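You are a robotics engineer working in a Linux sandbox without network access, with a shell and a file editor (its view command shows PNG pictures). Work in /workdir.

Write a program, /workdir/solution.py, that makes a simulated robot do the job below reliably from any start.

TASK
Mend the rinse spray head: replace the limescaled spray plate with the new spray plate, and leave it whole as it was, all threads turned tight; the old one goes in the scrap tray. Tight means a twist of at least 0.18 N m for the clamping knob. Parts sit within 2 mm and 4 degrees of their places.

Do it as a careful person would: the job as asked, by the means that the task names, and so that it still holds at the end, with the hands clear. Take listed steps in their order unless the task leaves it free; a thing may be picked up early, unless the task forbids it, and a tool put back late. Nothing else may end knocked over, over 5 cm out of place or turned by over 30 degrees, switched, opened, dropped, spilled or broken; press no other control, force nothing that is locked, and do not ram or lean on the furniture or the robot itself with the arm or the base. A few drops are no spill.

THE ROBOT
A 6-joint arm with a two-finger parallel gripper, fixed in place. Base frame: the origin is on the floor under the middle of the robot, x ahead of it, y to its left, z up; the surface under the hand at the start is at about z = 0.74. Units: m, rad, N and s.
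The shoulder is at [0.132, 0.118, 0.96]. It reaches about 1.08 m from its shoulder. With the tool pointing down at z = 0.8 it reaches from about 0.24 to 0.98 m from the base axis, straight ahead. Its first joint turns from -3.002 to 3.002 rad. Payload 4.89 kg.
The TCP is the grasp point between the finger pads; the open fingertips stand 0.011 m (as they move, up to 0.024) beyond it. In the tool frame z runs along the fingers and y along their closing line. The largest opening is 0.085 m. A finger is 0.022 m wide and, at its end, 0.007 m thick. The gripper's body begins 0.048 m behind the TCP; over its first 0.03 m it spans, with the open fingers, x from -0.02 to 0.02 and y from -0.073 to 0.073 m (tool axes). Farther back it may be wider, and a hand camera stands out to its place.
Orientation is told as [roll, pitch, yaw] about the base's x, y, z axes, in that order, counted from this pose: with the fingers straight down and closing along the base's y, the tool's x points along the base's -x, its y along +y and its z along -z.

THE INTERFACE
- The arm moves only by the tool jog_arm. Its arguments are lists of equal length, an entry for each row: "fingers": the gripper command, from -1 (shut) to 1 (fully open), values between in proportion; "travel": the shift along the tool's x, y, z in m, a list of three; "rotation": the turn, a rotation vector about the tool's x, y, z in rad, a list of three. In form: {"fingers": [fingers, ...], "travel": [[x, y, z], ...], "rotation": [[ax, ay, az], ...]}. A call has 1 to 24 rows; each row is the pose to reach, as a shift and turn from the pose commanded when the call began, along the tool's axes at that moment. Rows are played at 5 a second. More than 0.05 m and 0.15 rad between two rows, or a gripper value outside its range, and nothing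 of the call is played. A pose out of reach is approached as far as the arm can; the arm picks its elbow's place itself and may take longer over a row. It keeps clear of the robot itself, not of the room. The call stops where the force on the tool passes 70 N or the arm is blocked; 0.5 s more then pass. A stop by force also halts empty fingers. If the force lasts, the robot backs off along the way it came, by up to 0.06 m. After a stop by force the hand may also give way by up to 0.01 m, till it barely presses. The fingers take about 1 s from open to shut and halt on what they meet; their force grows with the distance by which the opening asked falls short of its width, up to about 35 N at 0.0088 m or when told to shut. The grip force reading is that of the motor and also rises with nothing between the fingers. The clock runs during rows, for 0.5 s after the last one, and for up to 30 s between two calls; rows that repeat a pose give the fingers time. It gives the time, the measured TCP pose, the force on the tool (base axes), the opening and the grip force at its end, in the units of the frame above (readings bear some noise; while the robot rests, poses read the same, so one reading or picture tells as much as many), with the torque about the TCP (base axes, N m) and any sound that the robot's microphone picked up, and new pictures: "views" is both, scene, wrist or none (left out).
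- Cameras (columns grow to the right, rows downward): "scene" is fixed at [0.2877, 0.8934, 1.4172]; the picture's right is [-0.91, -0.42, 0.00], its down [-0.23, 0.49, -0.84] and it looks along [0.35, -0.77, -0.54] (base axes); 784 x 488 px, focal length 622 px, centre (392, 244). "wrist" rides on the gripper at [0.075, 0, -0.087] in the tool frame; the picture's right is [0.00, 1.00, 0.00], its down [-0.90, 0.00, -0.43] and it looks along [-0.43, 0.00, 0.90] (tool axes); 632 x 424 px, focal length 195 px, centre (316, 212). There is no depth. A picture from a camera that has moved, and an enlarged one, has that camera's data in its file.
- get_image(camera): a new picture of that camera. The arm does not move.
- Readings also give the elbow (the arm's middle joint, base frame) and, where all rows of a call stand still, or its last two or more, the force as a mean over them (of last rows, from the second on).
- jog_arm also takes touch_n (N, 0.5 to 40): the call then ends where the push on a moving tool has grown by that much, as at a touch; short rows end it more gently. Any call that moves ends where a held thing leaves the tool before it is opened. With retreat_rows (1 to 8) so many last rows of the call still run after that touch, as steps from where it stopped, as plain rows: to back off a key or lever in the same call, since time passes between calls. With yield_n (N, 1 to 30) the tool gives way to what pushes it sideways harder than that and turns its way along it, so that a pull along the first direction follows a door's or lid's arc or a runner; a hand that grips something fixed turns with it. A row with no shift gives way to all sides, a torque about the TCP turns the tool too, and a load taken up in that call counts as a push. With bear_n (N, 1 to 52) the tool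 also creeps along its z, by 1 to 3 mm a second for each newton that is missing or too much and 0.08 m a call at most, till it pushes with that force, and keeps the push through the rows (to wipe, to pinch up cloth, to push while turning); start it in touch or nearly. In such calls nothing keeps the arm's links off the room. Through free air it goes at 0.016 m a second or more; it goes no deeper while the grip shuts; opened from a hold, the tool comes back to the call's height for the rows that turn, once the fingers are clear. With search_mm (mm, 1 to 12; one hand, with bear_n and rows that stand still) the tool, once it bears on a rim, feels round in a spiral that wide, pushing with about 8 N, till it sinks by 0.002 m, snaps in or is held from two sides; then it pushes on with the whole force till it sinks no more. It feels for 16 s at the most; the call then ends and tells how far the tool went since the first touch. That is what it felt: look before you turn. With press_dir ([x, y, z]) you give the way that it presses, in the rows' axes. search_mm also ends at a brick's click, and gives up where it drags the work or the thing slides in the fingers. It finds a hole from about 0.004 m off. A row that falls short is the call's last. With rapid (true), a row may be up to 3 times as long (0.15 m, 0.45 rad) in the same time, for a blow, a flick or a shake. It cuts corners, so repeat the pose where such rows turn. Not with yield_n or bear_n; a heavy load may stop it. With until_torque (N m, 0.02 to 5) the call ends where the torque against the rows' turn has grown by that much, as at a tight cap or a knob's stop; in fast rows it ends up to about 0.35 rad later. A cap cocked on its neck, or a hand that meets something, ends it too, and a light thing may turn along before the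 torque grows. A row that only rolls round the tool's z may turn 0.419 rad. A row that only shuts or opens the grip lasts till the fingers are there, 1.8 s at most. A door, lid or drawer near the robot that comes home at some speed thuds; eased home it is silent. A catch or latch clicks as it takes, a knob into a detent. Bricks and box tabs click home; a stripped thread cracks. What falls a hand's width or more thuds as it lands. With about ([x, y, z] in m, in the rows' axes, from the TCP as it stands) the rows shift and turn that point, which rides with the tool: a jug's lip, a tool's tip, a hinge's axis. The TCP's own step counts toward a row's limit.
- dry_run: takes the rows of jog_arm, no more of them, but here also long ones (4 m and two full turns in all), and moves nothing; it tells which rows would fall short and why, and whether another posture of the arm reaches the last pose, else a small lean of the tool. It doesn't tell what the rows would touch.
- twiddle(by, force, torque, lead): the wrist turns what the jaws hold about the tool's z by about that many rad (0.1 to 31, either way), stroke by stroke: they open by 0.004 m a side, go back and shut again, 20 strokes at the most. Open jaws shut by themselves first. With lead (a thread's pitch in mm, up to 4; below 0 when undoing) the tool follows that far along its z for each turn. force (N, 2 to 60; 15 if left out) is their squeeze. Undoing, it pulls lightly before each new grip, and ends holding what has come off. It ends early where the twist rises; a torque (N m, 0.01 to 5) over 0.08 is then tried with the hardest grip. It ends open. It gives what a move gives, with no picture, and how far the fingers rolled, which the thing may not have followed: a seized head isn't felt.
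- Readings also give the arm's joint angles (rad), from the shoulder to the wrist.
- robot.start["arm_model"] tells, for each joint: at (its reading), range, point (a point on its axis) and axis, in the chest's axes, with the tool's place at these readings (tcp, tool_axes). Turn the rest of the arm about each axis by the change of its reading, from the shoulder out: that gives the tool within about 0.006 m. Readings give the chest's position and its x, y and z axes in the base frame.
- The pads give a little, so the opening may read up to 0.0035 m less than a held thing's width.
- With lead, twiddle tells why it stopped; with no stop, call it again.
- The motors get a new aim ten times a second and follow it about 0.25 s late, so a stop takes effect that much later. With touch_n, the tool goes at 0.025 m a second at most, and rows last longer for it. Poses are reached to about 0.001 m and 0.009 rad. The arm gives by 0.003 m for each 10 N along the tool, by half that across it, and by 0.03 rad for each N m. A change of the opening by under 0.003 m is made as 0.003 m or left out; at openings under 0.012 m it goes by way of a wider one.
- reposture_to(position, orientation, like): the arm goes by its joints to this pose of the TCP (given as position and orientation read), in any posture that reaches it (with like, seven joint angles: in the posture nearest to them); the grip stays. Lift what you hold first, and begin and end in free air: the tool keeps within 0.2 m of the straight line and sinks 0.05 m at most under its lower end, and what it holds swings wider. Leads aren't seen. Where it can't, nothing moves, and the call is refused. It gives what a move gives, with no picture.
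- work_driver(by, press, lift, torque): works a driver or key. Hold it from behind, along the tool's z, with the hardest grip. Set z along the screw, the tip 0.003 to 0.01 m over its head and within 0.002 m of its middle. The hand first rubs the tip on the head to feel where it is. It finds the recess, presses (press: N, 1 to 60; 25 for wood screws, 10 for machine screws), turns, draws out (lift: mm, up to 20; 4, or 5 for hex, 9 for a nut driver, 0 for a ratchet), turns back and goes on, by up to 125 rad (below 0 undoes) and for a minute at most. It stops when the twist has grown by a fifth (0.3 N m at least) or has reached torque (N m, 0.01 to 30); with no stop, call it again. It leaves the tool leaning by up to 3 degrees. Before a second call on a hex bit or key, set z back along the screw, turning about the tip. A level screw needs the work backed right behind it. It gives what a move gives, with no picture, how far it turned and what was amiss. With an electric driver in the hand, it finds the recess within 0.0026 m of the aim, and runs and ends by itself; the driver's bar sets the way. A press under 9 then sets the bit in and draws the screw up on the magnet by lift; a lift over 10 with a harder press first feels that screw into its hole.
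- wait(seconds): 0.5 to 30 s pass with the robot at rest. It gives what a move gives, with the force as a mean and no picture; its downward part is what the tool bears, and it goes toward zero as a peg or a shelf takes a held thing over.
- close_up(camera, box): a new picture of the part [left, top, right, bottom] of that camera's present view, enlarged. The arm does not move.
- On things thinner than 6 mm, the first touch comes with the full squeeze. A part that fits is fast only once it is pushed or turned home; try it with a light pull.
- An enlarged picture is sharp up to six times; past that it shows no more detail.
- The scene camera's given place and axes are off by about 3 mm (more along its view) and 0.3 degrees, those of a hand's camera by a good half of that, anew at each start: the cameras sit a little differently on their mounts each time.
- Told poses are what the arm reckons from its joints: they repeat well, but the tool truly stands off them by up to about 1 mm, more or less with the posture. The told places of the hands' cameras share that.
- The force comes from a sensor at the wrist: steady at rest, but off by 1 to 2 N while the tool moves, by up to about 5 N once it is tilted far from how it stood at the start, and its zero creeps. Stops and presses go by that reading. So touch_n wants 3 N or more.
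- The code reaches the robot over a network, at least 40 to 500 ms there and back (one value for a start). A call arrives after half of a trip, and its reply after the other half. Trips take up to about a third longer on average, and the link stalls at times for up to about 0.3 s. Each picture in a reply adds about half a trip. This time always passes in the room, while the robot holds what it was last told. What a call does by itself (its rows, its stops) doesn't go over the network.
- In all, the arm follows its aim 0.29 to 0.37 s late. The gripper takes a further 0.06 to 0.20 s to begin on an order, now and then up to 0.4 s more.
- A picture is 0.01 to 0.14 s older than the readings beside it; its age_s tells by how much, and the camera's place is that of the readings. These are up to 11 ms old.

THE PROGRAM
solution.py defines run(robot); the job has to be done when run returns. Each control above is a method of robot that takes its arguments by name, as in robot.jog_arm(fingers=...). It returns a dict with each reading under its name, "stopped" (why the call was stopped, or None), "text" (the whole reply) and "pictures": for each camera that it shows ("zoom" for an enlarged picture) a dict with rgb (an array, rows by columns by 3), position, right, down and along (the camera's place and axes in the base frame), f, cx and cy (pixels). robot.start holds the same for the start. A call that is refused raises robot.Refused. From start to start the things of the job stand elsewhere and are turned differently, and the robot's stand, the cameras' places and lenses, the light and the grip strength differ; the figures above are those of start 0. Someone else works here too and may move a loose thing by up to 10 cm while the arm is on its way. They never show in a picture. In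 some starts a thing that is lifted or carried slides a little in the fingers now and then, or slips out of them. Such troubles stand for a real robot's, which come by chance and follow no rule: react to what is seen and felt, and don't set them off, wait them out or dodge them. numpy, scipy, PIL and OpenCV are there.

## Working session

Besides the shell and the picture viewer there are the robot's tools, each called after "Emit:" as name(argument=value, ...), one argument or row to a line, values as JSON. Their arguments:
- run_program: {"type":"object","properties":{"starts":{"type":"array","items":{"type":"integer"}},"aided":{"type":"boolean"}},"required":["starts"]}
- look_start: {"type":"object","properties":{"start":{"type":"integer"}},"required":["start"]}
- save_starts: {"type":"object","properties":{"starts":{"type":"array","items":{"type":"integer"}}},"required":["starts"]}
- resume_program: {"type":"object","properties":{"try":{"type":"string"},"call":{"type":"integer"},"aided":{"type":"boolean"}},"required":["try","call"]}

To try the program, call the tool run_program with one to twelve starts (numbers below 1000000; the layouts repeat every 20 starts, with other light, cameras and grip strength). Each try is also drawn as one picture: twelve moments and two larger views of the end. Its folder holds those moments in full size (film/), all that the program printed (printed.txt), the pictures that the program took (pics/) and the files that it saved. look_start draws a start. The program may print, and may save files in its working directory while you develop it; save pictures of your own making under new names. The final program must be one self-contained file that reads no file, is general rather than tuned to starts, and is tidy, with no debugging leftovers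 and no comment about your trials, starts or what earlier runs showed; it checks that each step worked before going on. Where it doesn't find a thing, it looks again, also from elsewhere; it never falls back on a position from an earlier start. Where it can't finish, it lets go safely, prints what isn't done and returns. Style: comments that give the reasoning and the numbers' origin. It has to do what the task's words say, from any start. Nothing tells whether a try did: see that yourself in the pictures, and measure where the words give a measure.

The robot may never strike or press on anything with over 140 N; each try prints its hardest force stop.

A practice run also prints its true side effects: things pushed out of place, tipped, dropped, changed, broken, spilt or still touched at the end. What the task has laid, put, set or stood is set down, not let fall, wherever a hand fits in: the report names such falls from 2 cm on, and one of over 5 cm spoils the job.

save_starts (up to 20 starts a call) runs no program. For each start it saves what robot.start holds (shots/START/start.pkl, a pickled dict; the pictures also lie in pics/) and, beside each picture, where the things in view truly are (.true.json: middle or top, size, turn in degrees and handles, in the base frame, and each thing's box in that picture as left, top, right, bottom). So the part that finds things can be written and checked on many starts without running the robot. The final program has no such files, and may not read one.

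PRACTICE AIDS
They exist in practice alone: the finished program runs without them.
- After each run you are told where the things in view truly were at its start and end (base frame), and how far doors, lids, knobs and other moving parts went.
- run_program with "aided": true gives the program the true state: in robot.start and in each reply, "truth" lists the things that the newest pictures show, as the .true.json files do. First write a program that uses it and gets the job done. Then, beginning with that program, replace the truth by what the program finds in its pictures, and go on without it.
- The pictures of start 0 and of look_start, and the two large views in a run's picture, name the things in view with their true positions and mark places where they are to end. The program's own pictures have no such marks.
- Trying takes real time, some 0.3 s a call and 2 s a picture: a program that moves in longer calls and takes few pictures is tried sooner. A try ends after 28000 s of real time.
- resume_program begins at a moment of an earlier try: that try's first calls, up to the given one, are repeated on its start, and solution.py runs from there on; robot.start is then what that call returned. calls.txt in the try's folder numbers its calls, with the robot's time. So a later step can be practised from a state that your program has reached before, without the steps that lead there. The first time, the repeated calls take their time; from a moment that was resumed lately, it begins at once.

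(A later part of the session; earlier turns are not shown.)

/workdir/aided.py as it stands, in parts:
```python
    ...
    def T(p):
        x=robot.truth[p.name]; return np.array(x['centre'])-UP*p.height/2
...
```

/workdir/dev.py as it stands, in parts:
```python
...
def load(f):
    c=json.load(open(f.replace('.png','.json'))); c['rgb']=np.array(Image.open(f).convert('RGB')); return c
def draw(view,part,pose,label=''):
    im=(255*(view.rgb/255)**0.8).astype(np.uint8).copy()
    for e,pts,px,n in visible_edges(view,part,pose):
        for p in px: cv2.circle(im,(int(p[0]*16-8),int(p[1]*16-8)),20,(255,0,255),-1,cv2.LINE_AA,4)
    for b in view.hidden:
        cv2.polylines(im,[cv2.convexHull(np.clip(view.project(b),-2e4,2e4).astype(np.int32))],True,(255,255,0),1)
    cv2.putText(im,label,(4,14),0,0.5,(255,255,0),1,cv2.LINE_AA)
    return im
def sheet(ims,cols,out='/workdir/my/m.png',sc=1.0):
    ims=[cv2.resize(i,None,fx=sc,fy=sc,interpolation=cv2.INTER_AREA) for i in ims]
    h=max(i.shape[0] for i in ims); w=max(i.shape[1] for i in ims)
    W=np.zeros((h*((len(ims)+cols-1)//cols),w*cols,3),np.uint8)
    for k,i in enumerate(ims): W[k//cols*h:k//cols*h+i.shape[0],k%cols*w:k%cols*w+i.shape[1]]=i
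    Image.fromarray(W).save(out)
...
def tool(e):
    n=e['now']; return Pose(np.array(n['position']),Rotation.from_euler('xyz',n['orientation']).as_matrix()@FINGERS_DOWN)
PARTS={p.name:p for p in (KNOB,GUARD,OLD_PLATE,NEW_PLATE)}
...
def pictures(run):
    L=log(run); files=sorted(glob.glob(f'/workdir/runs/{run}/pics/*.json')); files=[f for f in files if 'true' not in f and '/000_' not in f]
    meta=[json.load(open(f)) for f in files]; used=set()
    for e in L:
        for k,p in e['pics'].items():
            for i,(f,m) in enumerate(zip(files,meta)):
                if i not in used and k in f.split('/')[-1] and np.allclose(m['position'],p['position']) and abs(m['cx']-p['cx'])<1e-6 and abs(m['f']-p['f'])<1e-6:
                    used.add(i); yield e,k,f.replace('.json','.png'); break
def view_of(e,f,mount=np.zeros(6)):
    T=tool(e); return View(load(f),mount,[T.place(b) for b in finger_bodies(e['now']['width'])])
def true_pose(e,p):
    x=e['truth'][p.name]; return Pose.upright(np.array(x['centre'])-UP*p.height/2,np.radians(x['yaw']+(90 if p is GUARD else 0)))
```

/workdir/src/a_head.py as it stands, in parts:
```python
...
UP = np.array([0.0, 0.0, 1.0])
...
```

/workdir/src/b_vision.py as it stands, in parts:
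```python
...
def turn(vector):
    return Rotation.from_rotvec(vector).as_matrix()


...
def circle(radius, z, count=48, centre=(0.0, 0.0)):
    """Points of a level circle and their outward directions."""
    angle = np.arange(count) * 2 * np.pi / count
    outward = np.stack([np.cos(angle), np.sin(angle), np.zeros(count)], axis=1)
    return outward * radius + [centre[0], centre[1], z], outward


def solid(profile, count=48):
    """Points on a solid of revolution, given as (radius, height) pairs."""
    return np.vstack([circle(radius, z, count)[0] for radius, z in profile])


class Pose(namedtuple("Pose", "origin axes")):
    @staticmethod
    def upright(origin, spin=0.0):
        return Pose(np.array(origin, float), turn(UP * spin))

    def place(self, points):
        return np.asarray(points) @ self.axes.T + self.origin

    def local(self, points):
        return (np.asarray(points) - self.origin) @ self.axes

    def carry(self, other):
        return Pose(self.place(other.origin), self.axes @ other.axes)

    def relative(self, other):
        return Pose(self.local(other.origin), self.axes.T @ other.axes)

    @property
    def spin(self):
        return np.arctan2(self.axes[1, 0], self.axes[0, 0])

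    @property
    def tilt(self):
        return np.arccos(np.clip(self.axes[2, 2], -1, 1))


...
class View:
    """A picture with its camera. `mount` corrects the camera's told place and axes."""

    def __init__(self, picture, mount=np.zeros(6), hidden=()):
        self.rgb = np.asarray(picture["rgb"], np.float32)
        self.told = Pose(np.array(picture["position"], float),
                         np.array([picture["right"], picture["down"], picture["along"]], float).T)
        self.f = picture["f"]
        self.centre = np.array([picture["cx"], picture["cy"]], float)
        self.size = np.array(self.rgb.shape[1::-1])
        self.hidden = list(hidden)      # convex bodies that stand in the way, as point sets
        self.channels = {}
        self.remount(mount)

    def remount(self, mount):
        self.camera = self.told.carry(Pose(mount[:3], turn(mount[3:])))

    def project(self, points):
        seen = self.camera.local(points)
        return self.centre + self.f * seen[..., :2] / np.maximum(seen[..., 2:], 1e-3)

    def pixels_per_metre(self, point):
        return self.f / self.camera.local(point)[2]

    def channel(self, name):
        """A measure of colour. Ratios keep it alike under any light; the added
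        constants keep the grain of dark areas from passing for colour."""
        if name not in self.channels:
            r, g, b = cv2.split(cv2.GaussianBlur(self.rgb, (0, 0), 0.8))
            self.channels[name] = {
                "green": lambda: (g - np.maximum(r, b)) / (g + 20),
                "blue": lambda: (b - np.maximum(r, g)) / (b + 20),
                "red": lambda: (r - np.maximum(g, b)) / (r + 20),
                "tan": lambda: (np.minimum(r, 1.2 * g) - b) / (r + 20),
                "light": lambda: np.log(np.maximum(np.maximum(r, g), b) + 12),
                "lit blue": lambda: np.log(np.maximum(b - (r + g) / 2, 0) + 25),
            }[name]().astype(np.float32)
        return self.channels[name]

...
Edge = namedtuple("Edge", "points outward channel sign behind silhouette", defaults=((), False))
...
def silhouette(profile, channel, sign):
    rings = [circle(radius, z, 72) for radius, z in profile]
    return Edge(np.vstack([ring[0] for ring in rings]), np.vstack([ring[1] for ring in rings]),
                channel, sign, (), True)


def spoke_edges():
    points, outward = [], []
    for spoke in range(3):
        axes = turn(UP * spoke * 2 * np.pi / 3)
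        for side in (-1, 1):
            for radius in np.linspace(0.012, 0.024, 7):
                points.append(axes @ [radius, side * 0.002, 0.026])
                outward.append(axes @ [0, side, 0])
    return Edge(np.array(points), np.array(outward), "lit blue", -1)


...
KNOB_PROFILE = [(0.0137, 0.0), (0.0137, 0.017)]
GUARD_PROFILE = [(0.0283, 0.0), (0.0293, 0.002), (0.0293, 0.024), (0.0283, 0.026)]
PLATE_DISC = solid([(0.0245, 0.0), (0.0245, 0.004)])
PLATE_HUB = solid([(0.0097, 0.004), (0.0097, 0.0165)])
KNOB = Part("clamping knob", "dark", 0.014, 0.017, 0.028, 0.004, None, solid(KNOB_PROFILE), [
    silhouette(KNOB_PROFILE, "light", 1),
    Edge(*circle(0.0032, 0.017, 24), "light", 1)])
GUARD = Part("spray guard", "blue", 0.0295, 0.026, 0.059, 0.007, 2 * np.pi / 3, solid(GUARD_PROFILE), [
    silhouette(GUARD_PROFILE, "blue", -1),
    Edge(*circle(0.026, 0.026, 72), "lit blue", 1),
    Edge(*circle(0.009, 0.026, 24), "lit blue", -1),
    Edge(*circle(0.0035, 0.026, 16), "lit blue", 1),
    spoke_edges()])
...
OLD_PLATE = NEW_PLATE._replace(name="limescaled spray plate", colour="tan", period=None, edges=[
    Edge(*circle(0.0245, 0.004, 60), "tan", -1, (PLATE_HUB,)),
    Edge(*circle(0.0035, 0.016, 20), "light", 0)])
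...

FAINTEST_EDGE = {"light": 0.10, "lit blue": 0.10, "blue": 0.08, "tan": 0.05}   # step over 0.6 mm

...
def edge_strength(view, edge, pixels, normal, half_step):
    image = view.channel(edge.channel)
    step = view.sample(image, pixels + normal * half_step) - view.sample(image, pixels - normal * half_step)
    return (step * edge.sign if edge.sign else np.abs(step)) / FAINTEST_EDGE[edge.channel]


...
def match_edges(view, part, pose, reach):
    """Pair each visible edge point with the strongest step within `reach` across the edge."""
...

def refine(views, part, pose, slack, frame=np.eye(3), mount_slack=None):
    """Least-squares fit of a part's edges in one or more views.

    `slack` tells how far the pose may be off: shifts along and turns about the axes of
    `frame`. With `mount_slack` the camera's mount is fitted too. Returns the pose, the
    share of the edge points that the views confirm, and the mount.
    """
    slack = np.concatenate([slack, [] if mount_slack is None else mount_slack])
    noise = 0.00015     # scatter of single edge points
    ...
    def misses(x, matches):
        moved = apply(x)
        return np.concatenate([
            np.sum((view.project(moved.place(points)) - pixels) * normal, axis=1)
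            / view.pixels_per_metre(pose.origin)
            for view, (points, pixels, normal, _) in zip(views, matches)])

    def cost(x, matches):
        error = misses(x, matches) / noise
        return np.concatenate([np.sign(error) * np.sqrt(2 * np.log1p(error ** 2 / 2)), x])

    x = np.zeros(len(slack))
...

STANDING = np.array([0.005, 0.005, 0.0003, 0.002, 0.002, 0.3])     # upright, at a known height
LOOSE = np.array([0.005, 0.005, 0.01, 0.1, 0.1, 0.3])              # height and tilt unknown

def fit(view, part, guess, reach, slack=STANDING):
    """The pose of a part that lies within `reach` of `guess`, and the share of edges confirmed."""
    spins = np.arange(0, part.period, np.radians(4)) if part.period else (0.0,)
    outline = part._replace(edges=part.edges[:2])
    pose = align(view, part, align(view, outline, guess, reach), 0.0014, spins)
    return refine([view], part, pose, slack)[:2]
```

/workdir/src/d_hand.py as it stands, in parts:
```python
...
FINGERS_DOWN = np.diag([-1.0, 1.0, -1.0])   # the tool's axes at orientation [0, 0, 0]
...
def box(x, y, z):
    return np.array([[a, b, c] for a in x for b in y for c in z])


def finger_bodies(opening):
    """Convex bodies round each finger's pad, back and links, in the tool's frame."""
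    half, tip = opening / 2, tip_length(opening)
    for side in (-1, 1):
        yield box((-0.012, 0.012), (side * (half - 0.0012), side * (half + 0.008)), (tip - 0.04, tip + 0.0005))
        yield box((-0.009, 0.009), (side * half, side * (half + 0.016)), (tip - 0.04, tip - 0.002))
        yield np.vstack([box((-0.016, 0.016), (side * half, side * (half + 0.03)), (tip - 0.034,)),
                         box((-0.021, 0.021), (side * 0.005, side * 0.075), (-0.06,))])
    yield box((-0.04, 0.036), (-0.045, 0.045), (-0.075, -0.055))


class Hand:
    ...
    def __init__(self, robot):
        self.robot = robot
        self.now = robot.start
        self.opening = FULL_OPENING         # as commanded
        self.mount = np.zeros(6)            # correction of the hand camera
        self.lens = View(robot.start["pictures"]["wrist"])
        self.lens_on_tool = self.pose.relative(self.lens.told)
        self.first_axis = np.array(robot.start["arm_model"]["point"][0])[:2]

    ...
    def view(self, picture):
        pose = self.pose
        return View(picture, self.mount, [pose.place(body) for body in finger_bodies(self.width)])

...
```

View /workdir/my/m.png

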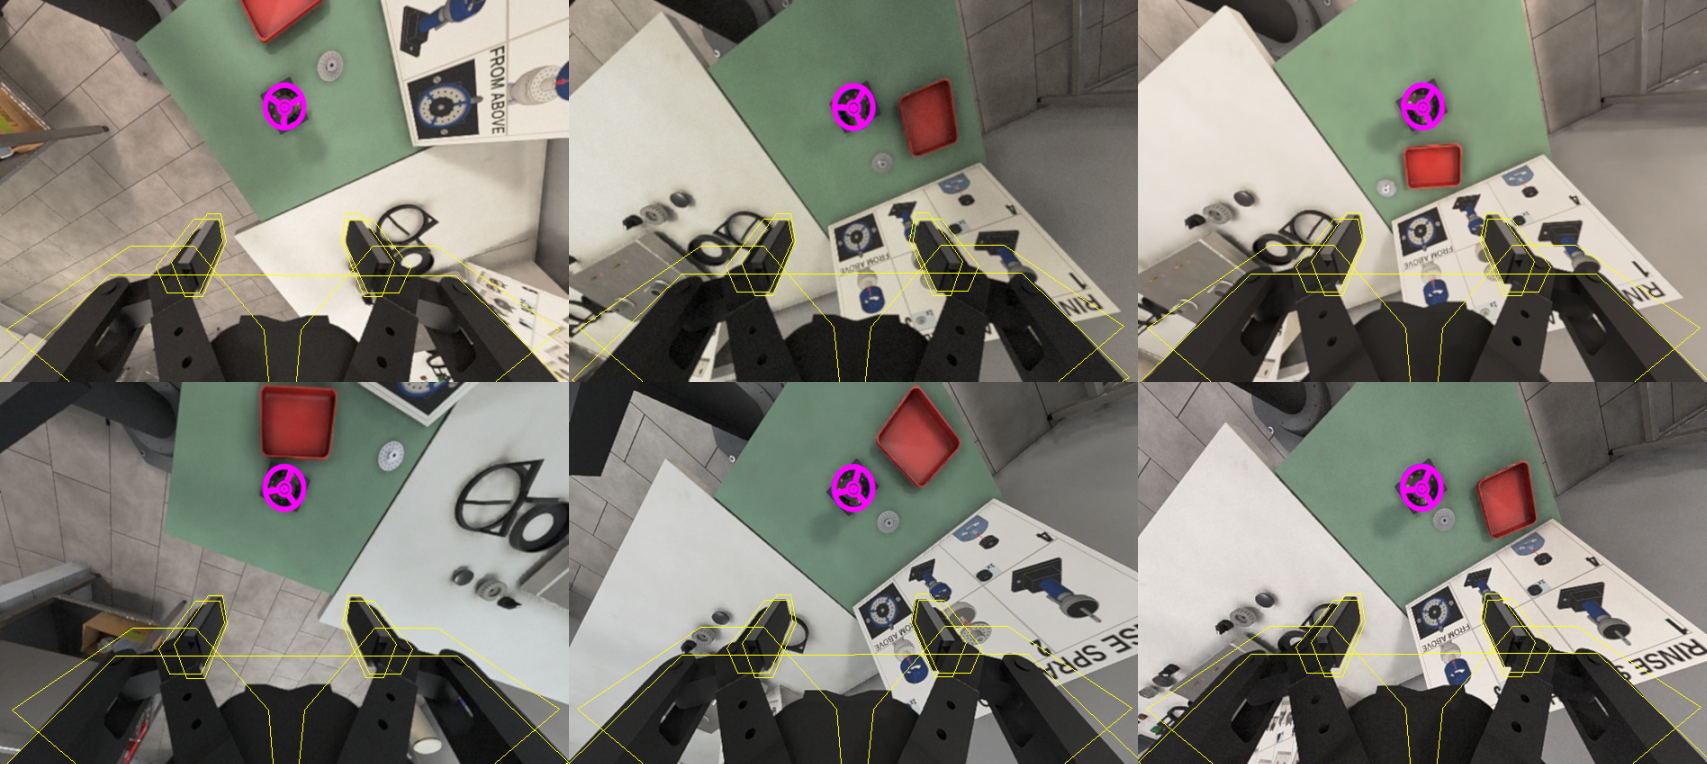

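```bash
cd /workdir; python3 - <<'EOF'
import re
s=open('src/b_vision.py').read()
s=s.replace('''        error = misses(x, matches) / noise
        return np.concatenate([np.sign(error) * np.sqrt(2 * np.log1p(error ** 2 / 2)), x])
''','''        # Stray points count little; neighbouring points err alike, so a view counts as 30.
        error = misses(x, matches) / noise
        worth = min(1.0, 30 * len(views) / max(len(error), 1))
        return np.concatenate([np.sign(error) * np.sqrt(2 * worth * np.log1p(error ** 2 / 2)), x])
''')
open('src/b_vision.py','w').write(s)
s=open('src/d_hand.py').read()
s=s.replace("    yield box((-0.04, 0.036), (-0.045, 0.045), (-0.075, -0.055))","    yield np.vstack([box((-0.021, 0.021), (-0.04, 0.04), (-0.047,)), box((-0.04, 0.036), (-0.04, 0.04), (-0.07,))])")
open('src/d_hand.py','w').write(s)
EOF
cat > t3.py <<'EOF'
from dev import *
import sys
MS=np.array([0.002]*3+[0.003]*3)
mounts={}
inner=GUARD._replace(edges=GUARD.edges[1:])
data=[]
for s in (1,2,3,6,13,17):
    P=list(pictures(f'008_start{s}'))
    V=[];
    for e,k,f in P:
        if e['tag']=='calib':
            v=view_of(e,f); tp=true_pose(e,GUARD); v.hidden.append(solid([(0.015,0.026),(0.015,0.044)])+tp.origin); V.append(v)
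    g=Pose(tp.origin+[0.001,-0.001,0],tp.axes)
    pose,q,m=refine(V,inner,g,STANDING,mount_slack=MS)
    pose,q,m2=refine(V,inner,pose,STANDING,mount_slack=MS)
    print(s,(pose.origin-tp.origin)*1000,round(np.degrees(pose.spin-tp.spin),1),round(q,2),m*1000,m2*1000)
    mounts[s]=m2
    for v in V: data.append((v,pose))
    for e,k,f in P:
        if e['tag'] in('stands','near') and k=='zoom':
            v=view_of(e,f,m2); tp=true_pose(e,GUARD)
            if np.linalg.norm(tp.origin[:2]-tool(e).origin[:2])<0.01 and tp.origin[2]<0.75:
                p,q,_=refine([v],inner,tp,STANDING); data.append((v,p)); print('    ',e['tag'],(p.origin-tp.origin)*1000,q)
pickle.dump(mounts,open('mounts.pkl','wb'))
# silhouette: support function of the profile against the view's slope
rows=[]
for v,pose in data:
    part=GUARD._replace(edges=GUARD.edges[:1])
    pts,px,n,_=match_edges(v,part,pose,0.002)
    for p,u in zip(pts,px):
        d=v.camera.axes@np.append((u-v.centre)/v.f,1); c=pose.local(v.camera.origin); d=d@pose.axes
        def r_at(z): q=c+d*(z-c[2])/d[2]; return np.hypot(q[0],q[1])
        rows.append((p[2],(r_at(p[2]+0.0005)-r_at(p[2]-0.0005))/0.001,r_at(p[2])))
rows=np.array(rows)
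for z in np.unique(rows[:,0].round(4)):
    R=rows[abs(rows[:,0]-z)<1e-5]
    for lo in np.arange(-1.2,1,0.15):
        r=R[(R[:,1]>=lo)&(R[:,1]<lo+0.15)]
        if len(r)>5: print(z,round(lo,2),len(r),(np.percentile(r[:,2],[25,50,75])*1000).round(2))
EOF
python3 t3.py
```

```text
1 [ 0.47    0.5299 -0.035 ] 0.1 0.96 [-0.099  -1.4034 -1.2245  2.8136  0.3409  0.057 ] [-0.0953 -1.4083 -1.2085  2.8291  0.3145  0.0521]
     stands [0.909  0.6267 0.0339] 0.8701298701298701
     near [0.6938 0.5553 0.081 ] 0.8831168831168831
2 [-0.1867  0.3044 -0.0434] -0.1 0.95 [-0.6137 -1.8126 -2.42    1.5483 -1.9128 -1.0203] [-0.6169 -1.8196 -2.4011  1.565  -1.8776 -1.0043]
     stands [-0.4819  0.2599  0.3057] 0.8636363636363636
     near [-0.5077  0.1913  0.284 ] 0.8701298701298701
3 [-0.2568  0.7483 -0.2117] 0.0 0.93 [-0.5151  1.7096 -3.5021  1.4425  1.1543  0.6022] [-0.5067  1.664  -3.4082  1.4377  1.0979  0.5741]
     stands [-0.3548  1.3067 -0.039 ] 0.8831168831168831
     near [-0.3966  1.031  -0.0447] 0.8766233766233766
6 [-0.5836  0.4766 -0.2327] 0.0 0.95 [-1.3604  1.8215 -3.7098  1.2739 -0.9715 -0.2394] [-1.3343  1.7647 -3.6066  1.2205 -1.1405 -0.3238]
     stands [-0.2421  1.0976 -0.0734] 0.8051948051948052
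     near [-0.4556  1.047   0.0017] 0.7987012987012987
13 [-0.0826 -0.8288 -0.1072] 0.0 0.93 [ 1.5779  0.1939 -1.8391  0.9415  0.3221 -0.3867] [ 1.5783  0.1725 -1.7919  0.9504  0.3203 -0.3882]
     stands [ 0.3585 -1.1857  0.202 ] 0.948051948051948
     near [ 0.4009 -1.1138  0.1734] 0.9545454545454546
17 [ 0.3633 -0.532  -0.249 ] 0.2 0.94 [ 0.6842  2.231  -1.4853  1.179   2.0393  0.557 ] [ 0.6904  2.1767 -1.3754  1.1659  1.9966  0.5388]
     stands [ 0.1286 -0.4228 -0.0068] 0.935064935064935
     near [ 0.289  -0.4456 -0.0174] 0.9545454545454546
0.002 -0.15 36 [30.   30.03 30.08]
0.002 -0.0 323 [30.09 30.22 30.34]
0.002 0.15 472 [30.54 30.66 30.73]
0.002 0.3 17 [30.75 30.77 30.8 ]
0.024 -0.6 137 [29.96 30.04 30.11]
0.024 -0.45 230 [29.96 30.03 30.09]
0.024 -0.3 217 [29.97 30.03 30.07]
0.024 -0.15 226 [29.98 30.01 30.06]
0.024 -0.0 37 [29.98 30.01 30.08]
0.026 -0.9 146 [28.54 28.61 28.66]
0.026 -0.75 396 [28.57 28.67 28.8 ]
0.026 -0.6 211 [28.84 28.93 29.02]
```

```bash
cd /workdir; python3 - <<'EOF'
s=open('src/b_vision.py').read()
a=s.index('    def channel(self, name):'); b=s.index('    @staticmethod\n    def sample')
s=s[:a]+'''    def channel(self, name):
        """A measure of colour in grey levels. Being linear, it keeps a blurred edge in place."""
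        if name not in self.channels:
            r, g, b = cv2.split(cv2.GaussianBlur(self.rgb, (0, 0), 0.8))
            self.channels[name] = {
                "green": lambda: g - np.maximum(r, b),
                "blue": lambda: b - np.maximum(r, g),
                "red": lambda: r - np.maximum(g, b),
                "tan": lambda: np.minimum(r, g) - b,
                "light": lambda: np.maximum(np.maximum(r, g), b),
            }[name]()
        return self.channels[name]

'''+s[b:]
s=s.replace('"lit blue", ','"blue", ')
s=s.replace('''FAINTEST_EDGE = {"light": 0.10, "lit blue": 0.10, "blue": 0.08, "tan": 0.05}   # step over 0.6 mm''','FAINTEST_EDGE = 5.0     # grey levels across an edge; the smoothed grain makes about 2')
s=s.replace('FAINTEST_EDGE[edge.channel]','FAINTEST_EDGE')
s=s.replace('''    Edge(*circle(0.0245, 0.004, 60), "tan", -1, (PLATE_HUB,)),''','''    silhouette([(0.0245, 0.0), (0.0245, 0.004)], "tan", -1),''')
s=s.replace("GUARD_PROFILE = [(0.0283, 0.0), (0.0293, 0.002), (0.0293, 0.024), (0.0283, 0.026)]","GUARD_PROFILE = [(0.0295, 0.0), (0.0295, 0.024), (0.028, 0.026)]")
open('src/b_vision.py','w').write(s)
EOF
python3 t3.py
```

```text
1 [0.4617 0.512  0.002 ] 0.1 0.98 [-0.1653 -1.5723 -0.6988  1.6545  0.732   0.1908] [-0.1625 -1.5753 -0.6996  1.6352  0.7119  0.188 ]
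     stands [0.976  0.5518 0.1376] 0.9805194805194806
     near [0.7588 0.4786 0.1786] 0.9805194805194806
2 [-0.8202 -0.8032 -0.1246] 0.8 0.45 [-0.5161 -1.1516 -1.5082 -1.0629 -0.7328 -0.2392] [-1.2717 -1.4609 -1.2047 -2.6923  0.9893  0.7784]
     stands [0.4027 0.8262 0.3092] 0.922077922077922
     near [0.3724 0.7612 0.2946] 0.922077922077922
3 [-0.2537  0.7528 -0.179 ] -0.0 0.96 [-0.5897  1.6226 -3.0389  0.863   1.5966  0.8777] [-0.5923  1.5943 -2.9588  0.9387  1.6118  0.8779]
     stands [-0.4374  1.3051  0.0175] 0.9675324675324676
     near [-0.4853  1.0277  0.0174] 0.9675324675324676
6 [-0.5688  0.4603 -0.2143] -0.1 0.97 [-1.3737  1.8553 -3.1834  1.2917 -0.8005 -0.1722] [-1.353   1.8148 -3.0881  1.3249 -0.9475 -0.245 ]
     stands [-0.267   1.0367 -0.0333] 0.9090909090909091
     near [-0.4801  0.9837  0.0472] 0.9155844155844156
13 [-0.0888 -0.8344 -0.0836] -0.0 0.97 [ 1.659   0.2382 -1.3809  1.044  -0.2255 -0.6928] [ 1.6587  0.2214 -1.3441  1.0495 -0.223  -0.6909]
     stands [ 0.3396 -1.2008  0.2242] 0.974025974025974
     near [ 0.3842 -1.1271  0.1895] 0.9675324675324676
17 [ 0.3516 -0.5398 -0.2336] 0.1 0.96 [ 0.5766  2.2125 -1.0189  1.0224  2.6634  0.7805] [ 0.5687  2.1564 -0.9168  0.9749  2.7152  0.8006]
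     stands [ 0.0918 -0.4612  0.0278] 0.974025974025974
     near [ 0.257  -0.4889  0.021 ] 0.9805194805194806
0.0 -0.15 32 [29.84 29.9  29.94]
0.0 -0.0 326 [29.83 29.89 29.95]
0.0 0.15 555 [29.91 29.96 30.01]
0.0 0.3 19 [29.87 29.91 29.96]
0.024 -0.9 21 [29.88 29.9  29.95]
0.024 -0.75 367 [29.81 29.87 29.93]
0.024 -0.6 264 [29.77 29.84 29.91]
0.024 -0.45 231 [29.78 29.83 29.91]
0.024 -0.3 213 [29.82 29.86 29.9 ]
0.024 -0.15 227 [29.82 29.86 29.89]
0.024 -0.0 40 [29.81 29.88 29.91]
0.026 -0.9 137 [28.38 28.4  28.45]
0.026 -0.75 14 [28.38 28.41 28.44]
```

```bash
cd /workdir; python3 - <<'EOF'
s=open('src/b_vision.py').read()
s=s.replace("GUARD_PROFILE = [(0.0295, 0.0), (0.0295, 0.024), (0.028, 0.026)]","GUARD_PROFILE = [(0.0295, 0.0), (0.0295, 0.0243), (0.028, 0.026)]")
s=s.replace("circle(0.026, 0.026, 72)","circle(0.0257, 0.026, 72)")
s=s.replace("mount=np.zeros(6), hidden","mount=np.zeros(3), hidden")
s=s.replace("`mount` corrects the camera's told place and axes.","`mount` corrects the camera's told place, along its own axes.")
s=s.replace("self.camera = self.told.carry(Pose(mount[:3], turn(mount[3:])))","self.camera = Pose(self.told.place(mount), self.told.axes)")
a=s.index('def refine('); b=s.index('STANDING = ')
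s=s[:a]+'''def refine(view, part, pose, slack, frame=np.eye(3)):
    """Least-squares fit of a part's edges. `slack` tells how far the pose may be off: shifts
    along, and turns about, the axes of `frame`. Returns the pose and the share of its edge
    points that the picture confirms."""
    noise = 0.00015     # scatter of single edge points
    scale = view.pixels_per_metre(pose.origin)

    def moved(x):
        x = x * slack
        return Pose(pose.origin + frame @ x[:3], turn(frame @ x[3:]) @ pose.axes)

    def misses(x, points, pixels, normal):
        return np.sum((view.project(moved(x).place(points)) - pixels) * normal, axis=1) / scale

    def cost(x, *match):
        # Stray points count little; neighbouring points err alike, so all count as 30.
        error = misses(x, *match) / noise
        worth = min(1.0, 30 / max(len(error), 1))
        return np.concatenate([np.sign(error) * np.sqrt(2 * worth * np.log1p(error ** 2 / 2)), x])

    x = np.zeros(6)
    for reach in (0.002, 0.0014, 0.001, 0.0007, 0.0007):
        *match, expected = match_edges(view, part, moved(x), reach)
        x = least_squares(cost, x, args=match, max_nfev=20).x
    confirmed = np.sum(np.abs(misses(x, *match)) < max(0.00045, 1.0 / scale))
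    return moved(x), confirmed / max(expected, 20)


'''+s[b:]
s=s.replace("return refine([view], part, pose, slack)[:2]","return refine(view, part, pose, slack)")
s=s.replace("LOOSE = np","UPRIGHT = np.array([0.005, 0.005, 0.01, 0.002, 0.002, 0.3])        # upright, height unknown\nLOOSE = np")
open('src/b_vision.py','w').write(s)
s=open('src/d_hand.py').read()
s=s.replace("np.zeros(6)            #","np.zeros(3)            #")
open('src/d_hand.py','w').write(s)
s=open('dev.py').read().replace('np.zeros(6)','np.zeros(3)'); open('dev.py','w').write(s)
EOF
cat > t3.py <<'EOF'
from dev import *
mounts={}; ims=[]
CL=GUARD._replace(edges=[e._replace(behind=(solid([(0.015,0.026),(0.015,0.044)]),)) for e in GUARD.edges])
for s in (1,2,3,6,13,17):
    P=list(pictures(f'008_start{s}'))
    V=[view_of(e,f) for e,k,f in P if e['tag']=='calib']; tp=true_pose(P[0][0],GUARD)
    m=np.zeros(3); H=tp.origin+[0.002,-0.002,0]
    for slack in (UPRIGHT,UPRIGHT,STANDING):
        fits=[fit(v,CL,Pose.upright(H),0.007,slack) for v in V]
        A=np.vstack([np.hstack([np.eye(3)[:,:2],-v.told.axes]) for v in V]); b=np.concatenate([p.origin-H for p,q in fits])
        x=np.linalg.lstsq(A,b,rcond=None)[0]; H=H+[*x[:2],0]; m=m+x[2:]
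        for v in V: v.remount(m)
    print(s,(H-tp.origin)*1000,m*1000,np.abs(A@x-b).max().round(5),[round(q,2) for p,q in fits])
    mounts[s]=m
    for e,k,f in P:
        if k!='zoom' or e['tag'] not in('stands','near','gripped','held','held at stud','held low','over'): continue
        part=min(PARTS.values(),key=lambda p:np.linalg.norm(true_pose(e,p).origin-tool(e).origin+UP*(0.03 if e['tag']!='over' else 0.19)))
        if e['tag'] in('gripped','held','held at stud','held low'):
            part=[p for p in PARTS.values() if abs(p.width-e['now']['width'])<0.003]; part=min(part,key=lambda p:np.linalg.norm(true_pose(e,p).origin-tool(e).origin))
        v=view_of(e,f,m); tp=true_pose(e,part); T=tool(e)
        p,q=fit(v,part,tp,0.003); p2,q2=refine(v,part,p,LOOSE)
        if s in (2,13): print('   ',e['tag'][:8].ljust(8),part.name[:8],((p.origin-tp.origin)@T.axes*1000).round(1),round(q,2),'|',((p2.origin-tp.origin)@T.axes*1000).round(1),round(np.degrees(p2.tilt),1),e['truth'][part.name]['tilt'],round(q2,2))
        if e['tag']=='held at stud': ims.append(draw(v,part,p2,f'{s} {q2:.2f}'))
pickle.dump(mounts,open('mounts.pkl','wb'))
sheet(ims,6,sc=0.5)
EOF
python3 t3.py
```

```text
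1 [0.4791 0.5381 0.    ] [-0.0578 -1.6269  1.0105] 0.00012 [np.float64(0.99), np.float64(0.95), np.float64(0.99), np.float64(0.98)]
2 [-0.2569  0.302   0.    ] [-0.8969 -1.8278 -0.2079] 0.00025 [np.float64(0.96), np.float64(0.98), np.float64(0.94), np.float64(0.97)]
    held     clamping [-0.9  0.1 -0.2] 0.69 | [-5.3  0.5  3.7] 4.5 1 0.7
    held low clamping [-0.4  1.  -0.1] 0.7 | [-5.   0.3  3.9] 5.6 1 0.77
    stands   clamping [-0.8  1.  -0.1] 0.76 | [-2.8  0.9  1.4] 4.3 0 0.73
    gripped  spray gu [ 0.3  0.6 -0.5] 0.8 | [ 0.4  0.7 -0.6] 0.3 0 0.8
    held     spray gu [ 0.4  0.7 -0.5] 0.87 | [ 0.3  0.8 -0.5] 0.4 0 0.88
    held low spray gu [ 0.7  0.6 -0.7] 0.92 | [ 0.7  0.6 -0.8] 0.2 0 0.92
    stands   spray gu [ 0.2  0.5 -0.3] 0.97 | [ 0.2  0.5 -0.4] 0.2 0 0.98
    gripped  limescal [ 0.3  0.8 -0.3] 0.85 | [ 0.3  0.8 -0.5] 0.7 0 0.86
    held     limescal [ 0.6  0.5 -0.9] 1.0 | [ 0.7  0.6 -1.2] 0.4 0 1.0
    held low limescal [ 0.4 -0.2 -0.5] 0.97 | [-3.4  0.1  3.9] 1.5 1 0.8
    stands   limescal [ 0.3 -0.  -0.2] 0.82 | [ 0.5 -0.  -0.7] 0.3 0 0.85
    over     new spra [-0.4 -1.1 -0.2] 1.0 | [-0.2 -1.1 -1. ] 0.3 0 1.0
    near     new spra [-0.9 -0.6 -0.5] 1.0 | [-0.5 -0.6 -1.1] 0.3 0 1.0
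    gripped  new spra [-0.5  0.3 -0.5] 0.95 | [-0.3  0.2 -0.9] 0.3 0 0.94
    held     new spra [-0.5  0.2 -0. ] 0.99 | [-0.5  0.2 -0.1] 0.2 0 0.99
    held at  new spra [ 0.4  0.3 -0.5] 0.91 | [ 0.6  0.2 -1. ] 0.2 0 0.91
    over     spray gu [-0.1  0.2  0.3] 0.97 | [-0.2  0.2  0.8] 0.1 0 0.97
    near     spray gu [ 0.2  0.5 -0.3] 0.96 | [ 0.2  0.4 -0.3] 0.2 0 0.96
    gripped  spray gu [ 0.5  0.9 -0.8] 0.93 | [ 0.5  0.9 -0.9] 0.2 0 0.93
    held     spray gu [-0.1  0.2 -0.5] 0.89 | [-0.   0.2 -0.6] 0.1 0 0.88
    held at  spray gu [ 0.4 -0.  -0.9] 0.87 | [ 0.3 -0.1 -0.9] 0.5 0 0.87
    over     clamping [-0.4  0.2  0. ] 0.85 | [-0.8 -0.  -1. ] 3.0 0 0.86
    near     clamping [-0.7  0.8 -0.1] 0.8 | [-2.4  0.7  1. ] 3.9 0 0.76
    gripped  clamping [-0.6  0.6  0.1] 0.82 | [-5.1  0.1  4.3] 4.3 0 0.74
    held     clamping [-1.   0.2 -0.1] 0.58 | [-5.7 -0.3  4.2] 4.7 1 0.63
    held at  clamping [-0.5  0.5  0. ] 0.69 | [-0.7  0.3  0.2] 0.9 1 0.65
3 [-0.2471  0.6975  0.    ] [-0.3204  1.7051 -1.3265] 0.00011 [np.float64(0.96), np.float64(0.98), np.float64(0.95), np.float64(0.97)]
6 [-0.5306  0.4055  0.    ] [-1.5019  1.8308 -1.5407] 0.00013 [np.float64(0.96), np.float64(0.93), np.float64(0.97), np.float64(0.97)]
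13 [-0.0832 -0.8451  0.    ] [1.5866 0.2589 0.2561] 0.00015 [np.float64(0.97), np.float64(0.94), np.float64(0.95), np.float64(0.97)]
    held     clamping [ 0.1  0.5 -0.2] 0.72 | [ 0.8  0.3 -1.1] 0.9 0 0.73
    held low clamping [ 1.  -0.4 -0.2] 0.65 | [-3.9 -0.6  4.3] 4.9 0 0.76
    stands   clamping [ 0.4 -0.4 -0.1] 0.78 | [-1.1 -0.6  0.5] 4.1 0 0.69
    gripped  spray gu [ 0.2 -1.2 -0.3] 0.79 | [ 0.2 -1.2 -0.2] 0.3 0 0.8
    held     spray gu [ 0.2 -1.3 -0.3] 0.93 | [ 0.4 -1.3 -0.5] 0.3 1 0.85
    held low spray gu [ 0.5 -1.2 -0.7] 0.89 | [ 0.6 -1.2 -0.9] 0.3 0 0.88
    stands   spray gu [ 0.6 -1.1 -0.2] 0.98 | [ 0.6 -1.1 -0.3] 0.1 0 0.98
    gripped  limescal [ 0.1 -1.4 -0.4] 0.8 | [ 0.1 -1.4 -0.6] 0.2 0 0.8
    held     limescal [ 0.3 -1.  -0.4] 1.0 | [ 0.3 -1.  -0.7] 0.8 1 1.0
    held low limescal [-1.2 -0.1 -0.5] 0.95 | [ 0.  -0.1 -2.5] 1.1 1 0.98
    stands   limescal [-1.4  0.2 -0.3] 0.8 | [-1.1  0.2 -0.7] 0.2 0 0.85
    over     new spra [-1.5  0.3 -0.2] 1.0 | [-1.4  0.3 -0.8] 0.3 0 1.0
    near     new spra [-1.   0.2 -0. ] 1.0 | [-1.   0.2 -0. ] 0.2 0 1.0
    gripped  new spra [-0.8 -0.1 -0.3] 1.0 | [-0.6 -0.1 -0.6] 0.1 0 1.0
    held     new spra [-1.4  0.3 -0.4] 0.94 | [-1.4  0.3 -0.5] 0.5 0 0.98
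    held at  new spra [-0.2 -1.2 -0.6] 0.9 | [ 0.  -1.2 -1.2] 0.6 1 0.93
    over     spray gu [ 0.6 -1.1  0.1] 0.97 | [ 0.6 -1.   0.2] 0.1 0 0.97
    near     spray gu [ 0.5 -1.1 -0.2] 0.98 | [ 0.5 -1.1 -0.2] 0.0 0 0.98
    gripped  spray gu [ 0.6 -0.6 -0.3] 0.9 | [ 0.6 -0.6 -0.4] 0.1 0 0.9
    held     spray gu [ 0.6 -1.2 -0.7] 0.85 | [ 0.4 -1.2 -0.6] 0.8 1 0.92
    held at  spray gu [ 0.3 -0.9 -0.5] 0.86 | [ 0.1 -0.8 -0.3] 0.8 1 0.87
    over     clamping [ 0.9 -0.2  0. ] 0.84 | [ 0.8 -0.2 -2.6] 3.1 0 0.83
    near     clamping [ 0.5 -0.4 -0.1] 0.84 | [-1.5 -0.8  1.2] 4.7 0 0.71
    gripped  clamping [ 1.2 -0.2 -0.1] 0.73 | [-3.6 -0.4  4.5] 4.3 0 0.74
    held     clamping [ 0.5 -0.6 -0. ] 0.57 | [-4.1 -0.3  3.8] 5.3 1 0.68
    held at  clamping [ 0.7  0.7 -0.1] 0.75 | [ 1.3  0.6 -0.9] 0.6 0 0.7
17 [ 0.3758 -0.5186  0.    ] [1.0053 2.268  0.4814] 0.00011 [np.float64(0.97), np.float64(0.99), np.float64(0.95), np.float64(0.98)]
```

View /workdir/my/m.png

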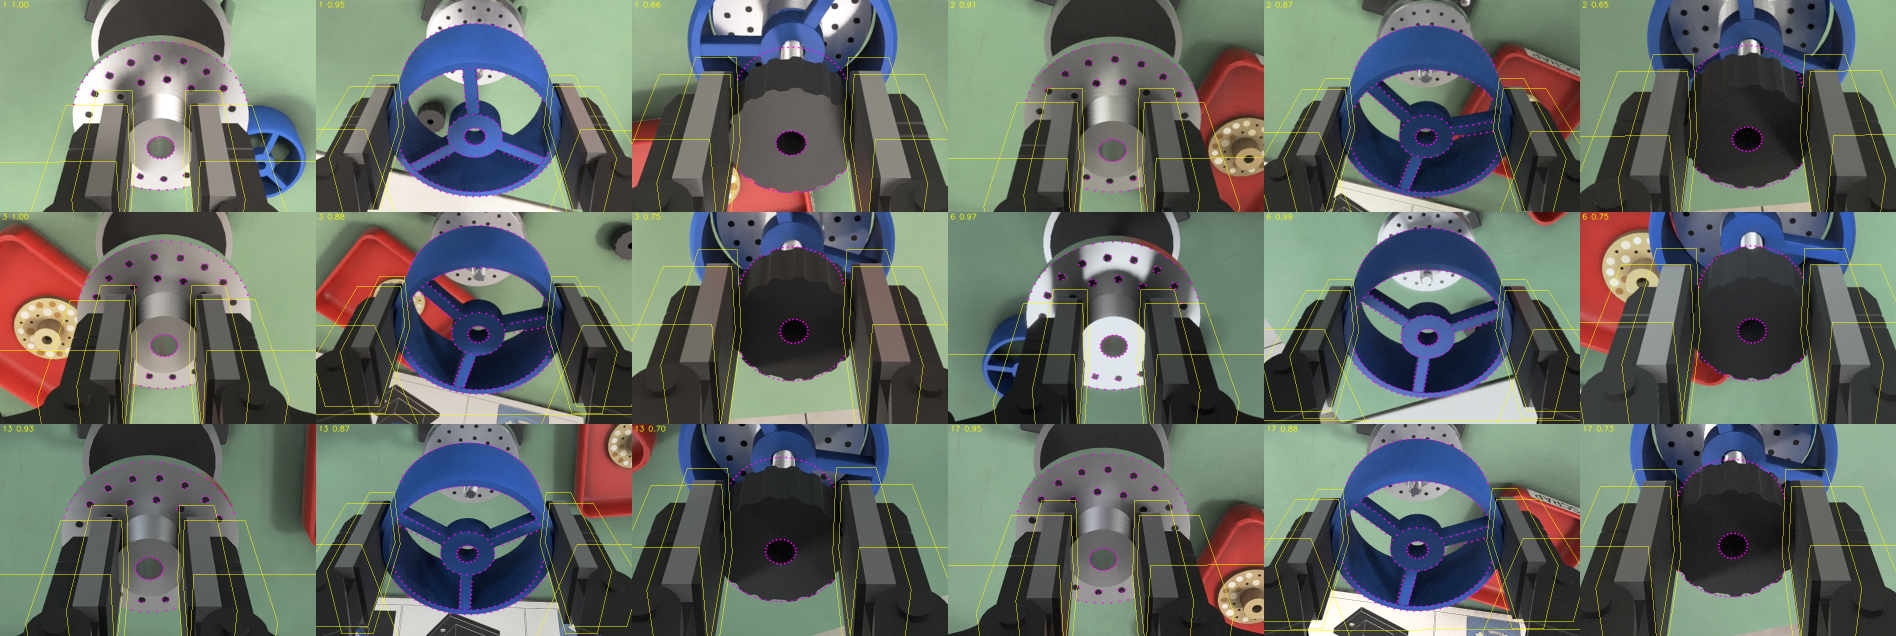

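```bash
cd /workdir; cat > t4.py <<'EOF'
from dev import *
mounts=pickle.load(open('mounts.pkl','rb'))
D=[]
for s in (1,2,3,6,13,17):
    for e,k,f in pictures(f'008_start{s}'):
        if k=='zoom' and e['tag'] in('stands','near','gripped','held','held low','held at stud') and np.linalg.norm(true_pose(e,KNOB).origin-tool(e).origin)<0.075 and abs(e['now']['width']-0.028)<0.025: D.append((e,view_of(e,f,mounts[s])))
print(len(D))
for z0,r,rh in ((0.003,0.0137,.0032),(0.004,0.0137,.0032),(0.005,0.0137,.0032),(0.004,0.0138,.0032),(0.004,0.0139,.0032),(0.004,0.0138,.003)):
    K=KNOB._replace(edges=[silhouette([(r,z0),(r,0.017)],'light',1),Edge(*circle(rh,0.017,24),'light',1)])
    R=[]
    for e,v in D:
        tp=true_pose(e,KNOB); p,q=fit(v,K,tp,0.003); p2,q2=refine(v,K,p,LOOSE); T=tool(e)
        R.append([*((p2.origin-p.origin)@T.axes*1000),np.degrees(np.arcsin(p2.axes[:,2]@T.axes[:,0])),q,q2])
    print(z0,r,rh,np.mean(R,0).round(2),np.std(R,0).round(2))
# gripper outline in scene pictures
BOX=[box((-0.02,0.02),(-0.073,0.073),(-0.078,-0.02)),solid([(0.04,-0.075),(0.04,-0.2)]),box((0.04,0.1),(-0.016,0.016),(-0.12,-0.075)),box((-0.062,0),(-0.025,0.025),(-0.125,-0.085))]
ims=[]
for s in (3,9,12,15,16):
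    st=pickle.load(open(f'shots/{s}/start.pkl','rb')); T=tool(dict(now=st))
    v=View(st['pictures']['scene'],hidden=[T.place(b) for b in BOX]); im=draw(v,KNOB,Pose.upright([9,9,-9])); c=v.project(T.place([0,0,-0.08])).astype(int)
    im=np.pad(im,((150,150),(150,150),(0,0)))[c[1]:c[1]+300,c[0]:c[0]+300]; ims.append(cv2.resize((255*(im/255)**0.6).astype(np.uint8),None,fx=1.3,fy=1.3))
v=View(load('runs/005_start0/pics/028_zoom.png')); T=Pose(np.array([0.49,0.17,0.8]),FINGERS_DOWN); v.hidden=[T.place(b) for b in BOX]; ims.append(draw(v,KNOB,Pose.upright([9,9,-9]))[40:430,240:630])
sheet(ims,3)
EOF
python3 t4.py
```

```text
42
0.003 0.0137 0.0032 [-0.27 -0.11 -0.12  1.29  0.84  0.82] [0.49 0.18 0.74 0.33 0.05 0.04]
0.004 0.0137 0.0032 [ 0.79 -0.07 -1.22  0.1   0.93  0.83] [0.39 0.13 0.64 0.42 0.05 0.05]
0.005 0.0137 0.0032 [ 1.6  -0.08 -2.05 -0.84  0.82  0.88] [0.53 0.13 0.71 0.49 0.04 0.06]
0.004 0.0138 0.0032 [ 0.45 -0.07 -0.7   0.05  0.91  0.82] [0.32 0.12 0.49 0.36 0.05 0.05]
0.004 0.0139 0.0032 [ 0.09 -0.05 -0.17  0.01  0.85  0.82] [0.29 0.12 0.39 0.37 0.05 0.05]
0.004 0.0138 0.003 [ 0.33  0.01 -0.75  0.84  0.86  0.79] [0.36 0.11 0.59 0.36 0.05 0.04]
```

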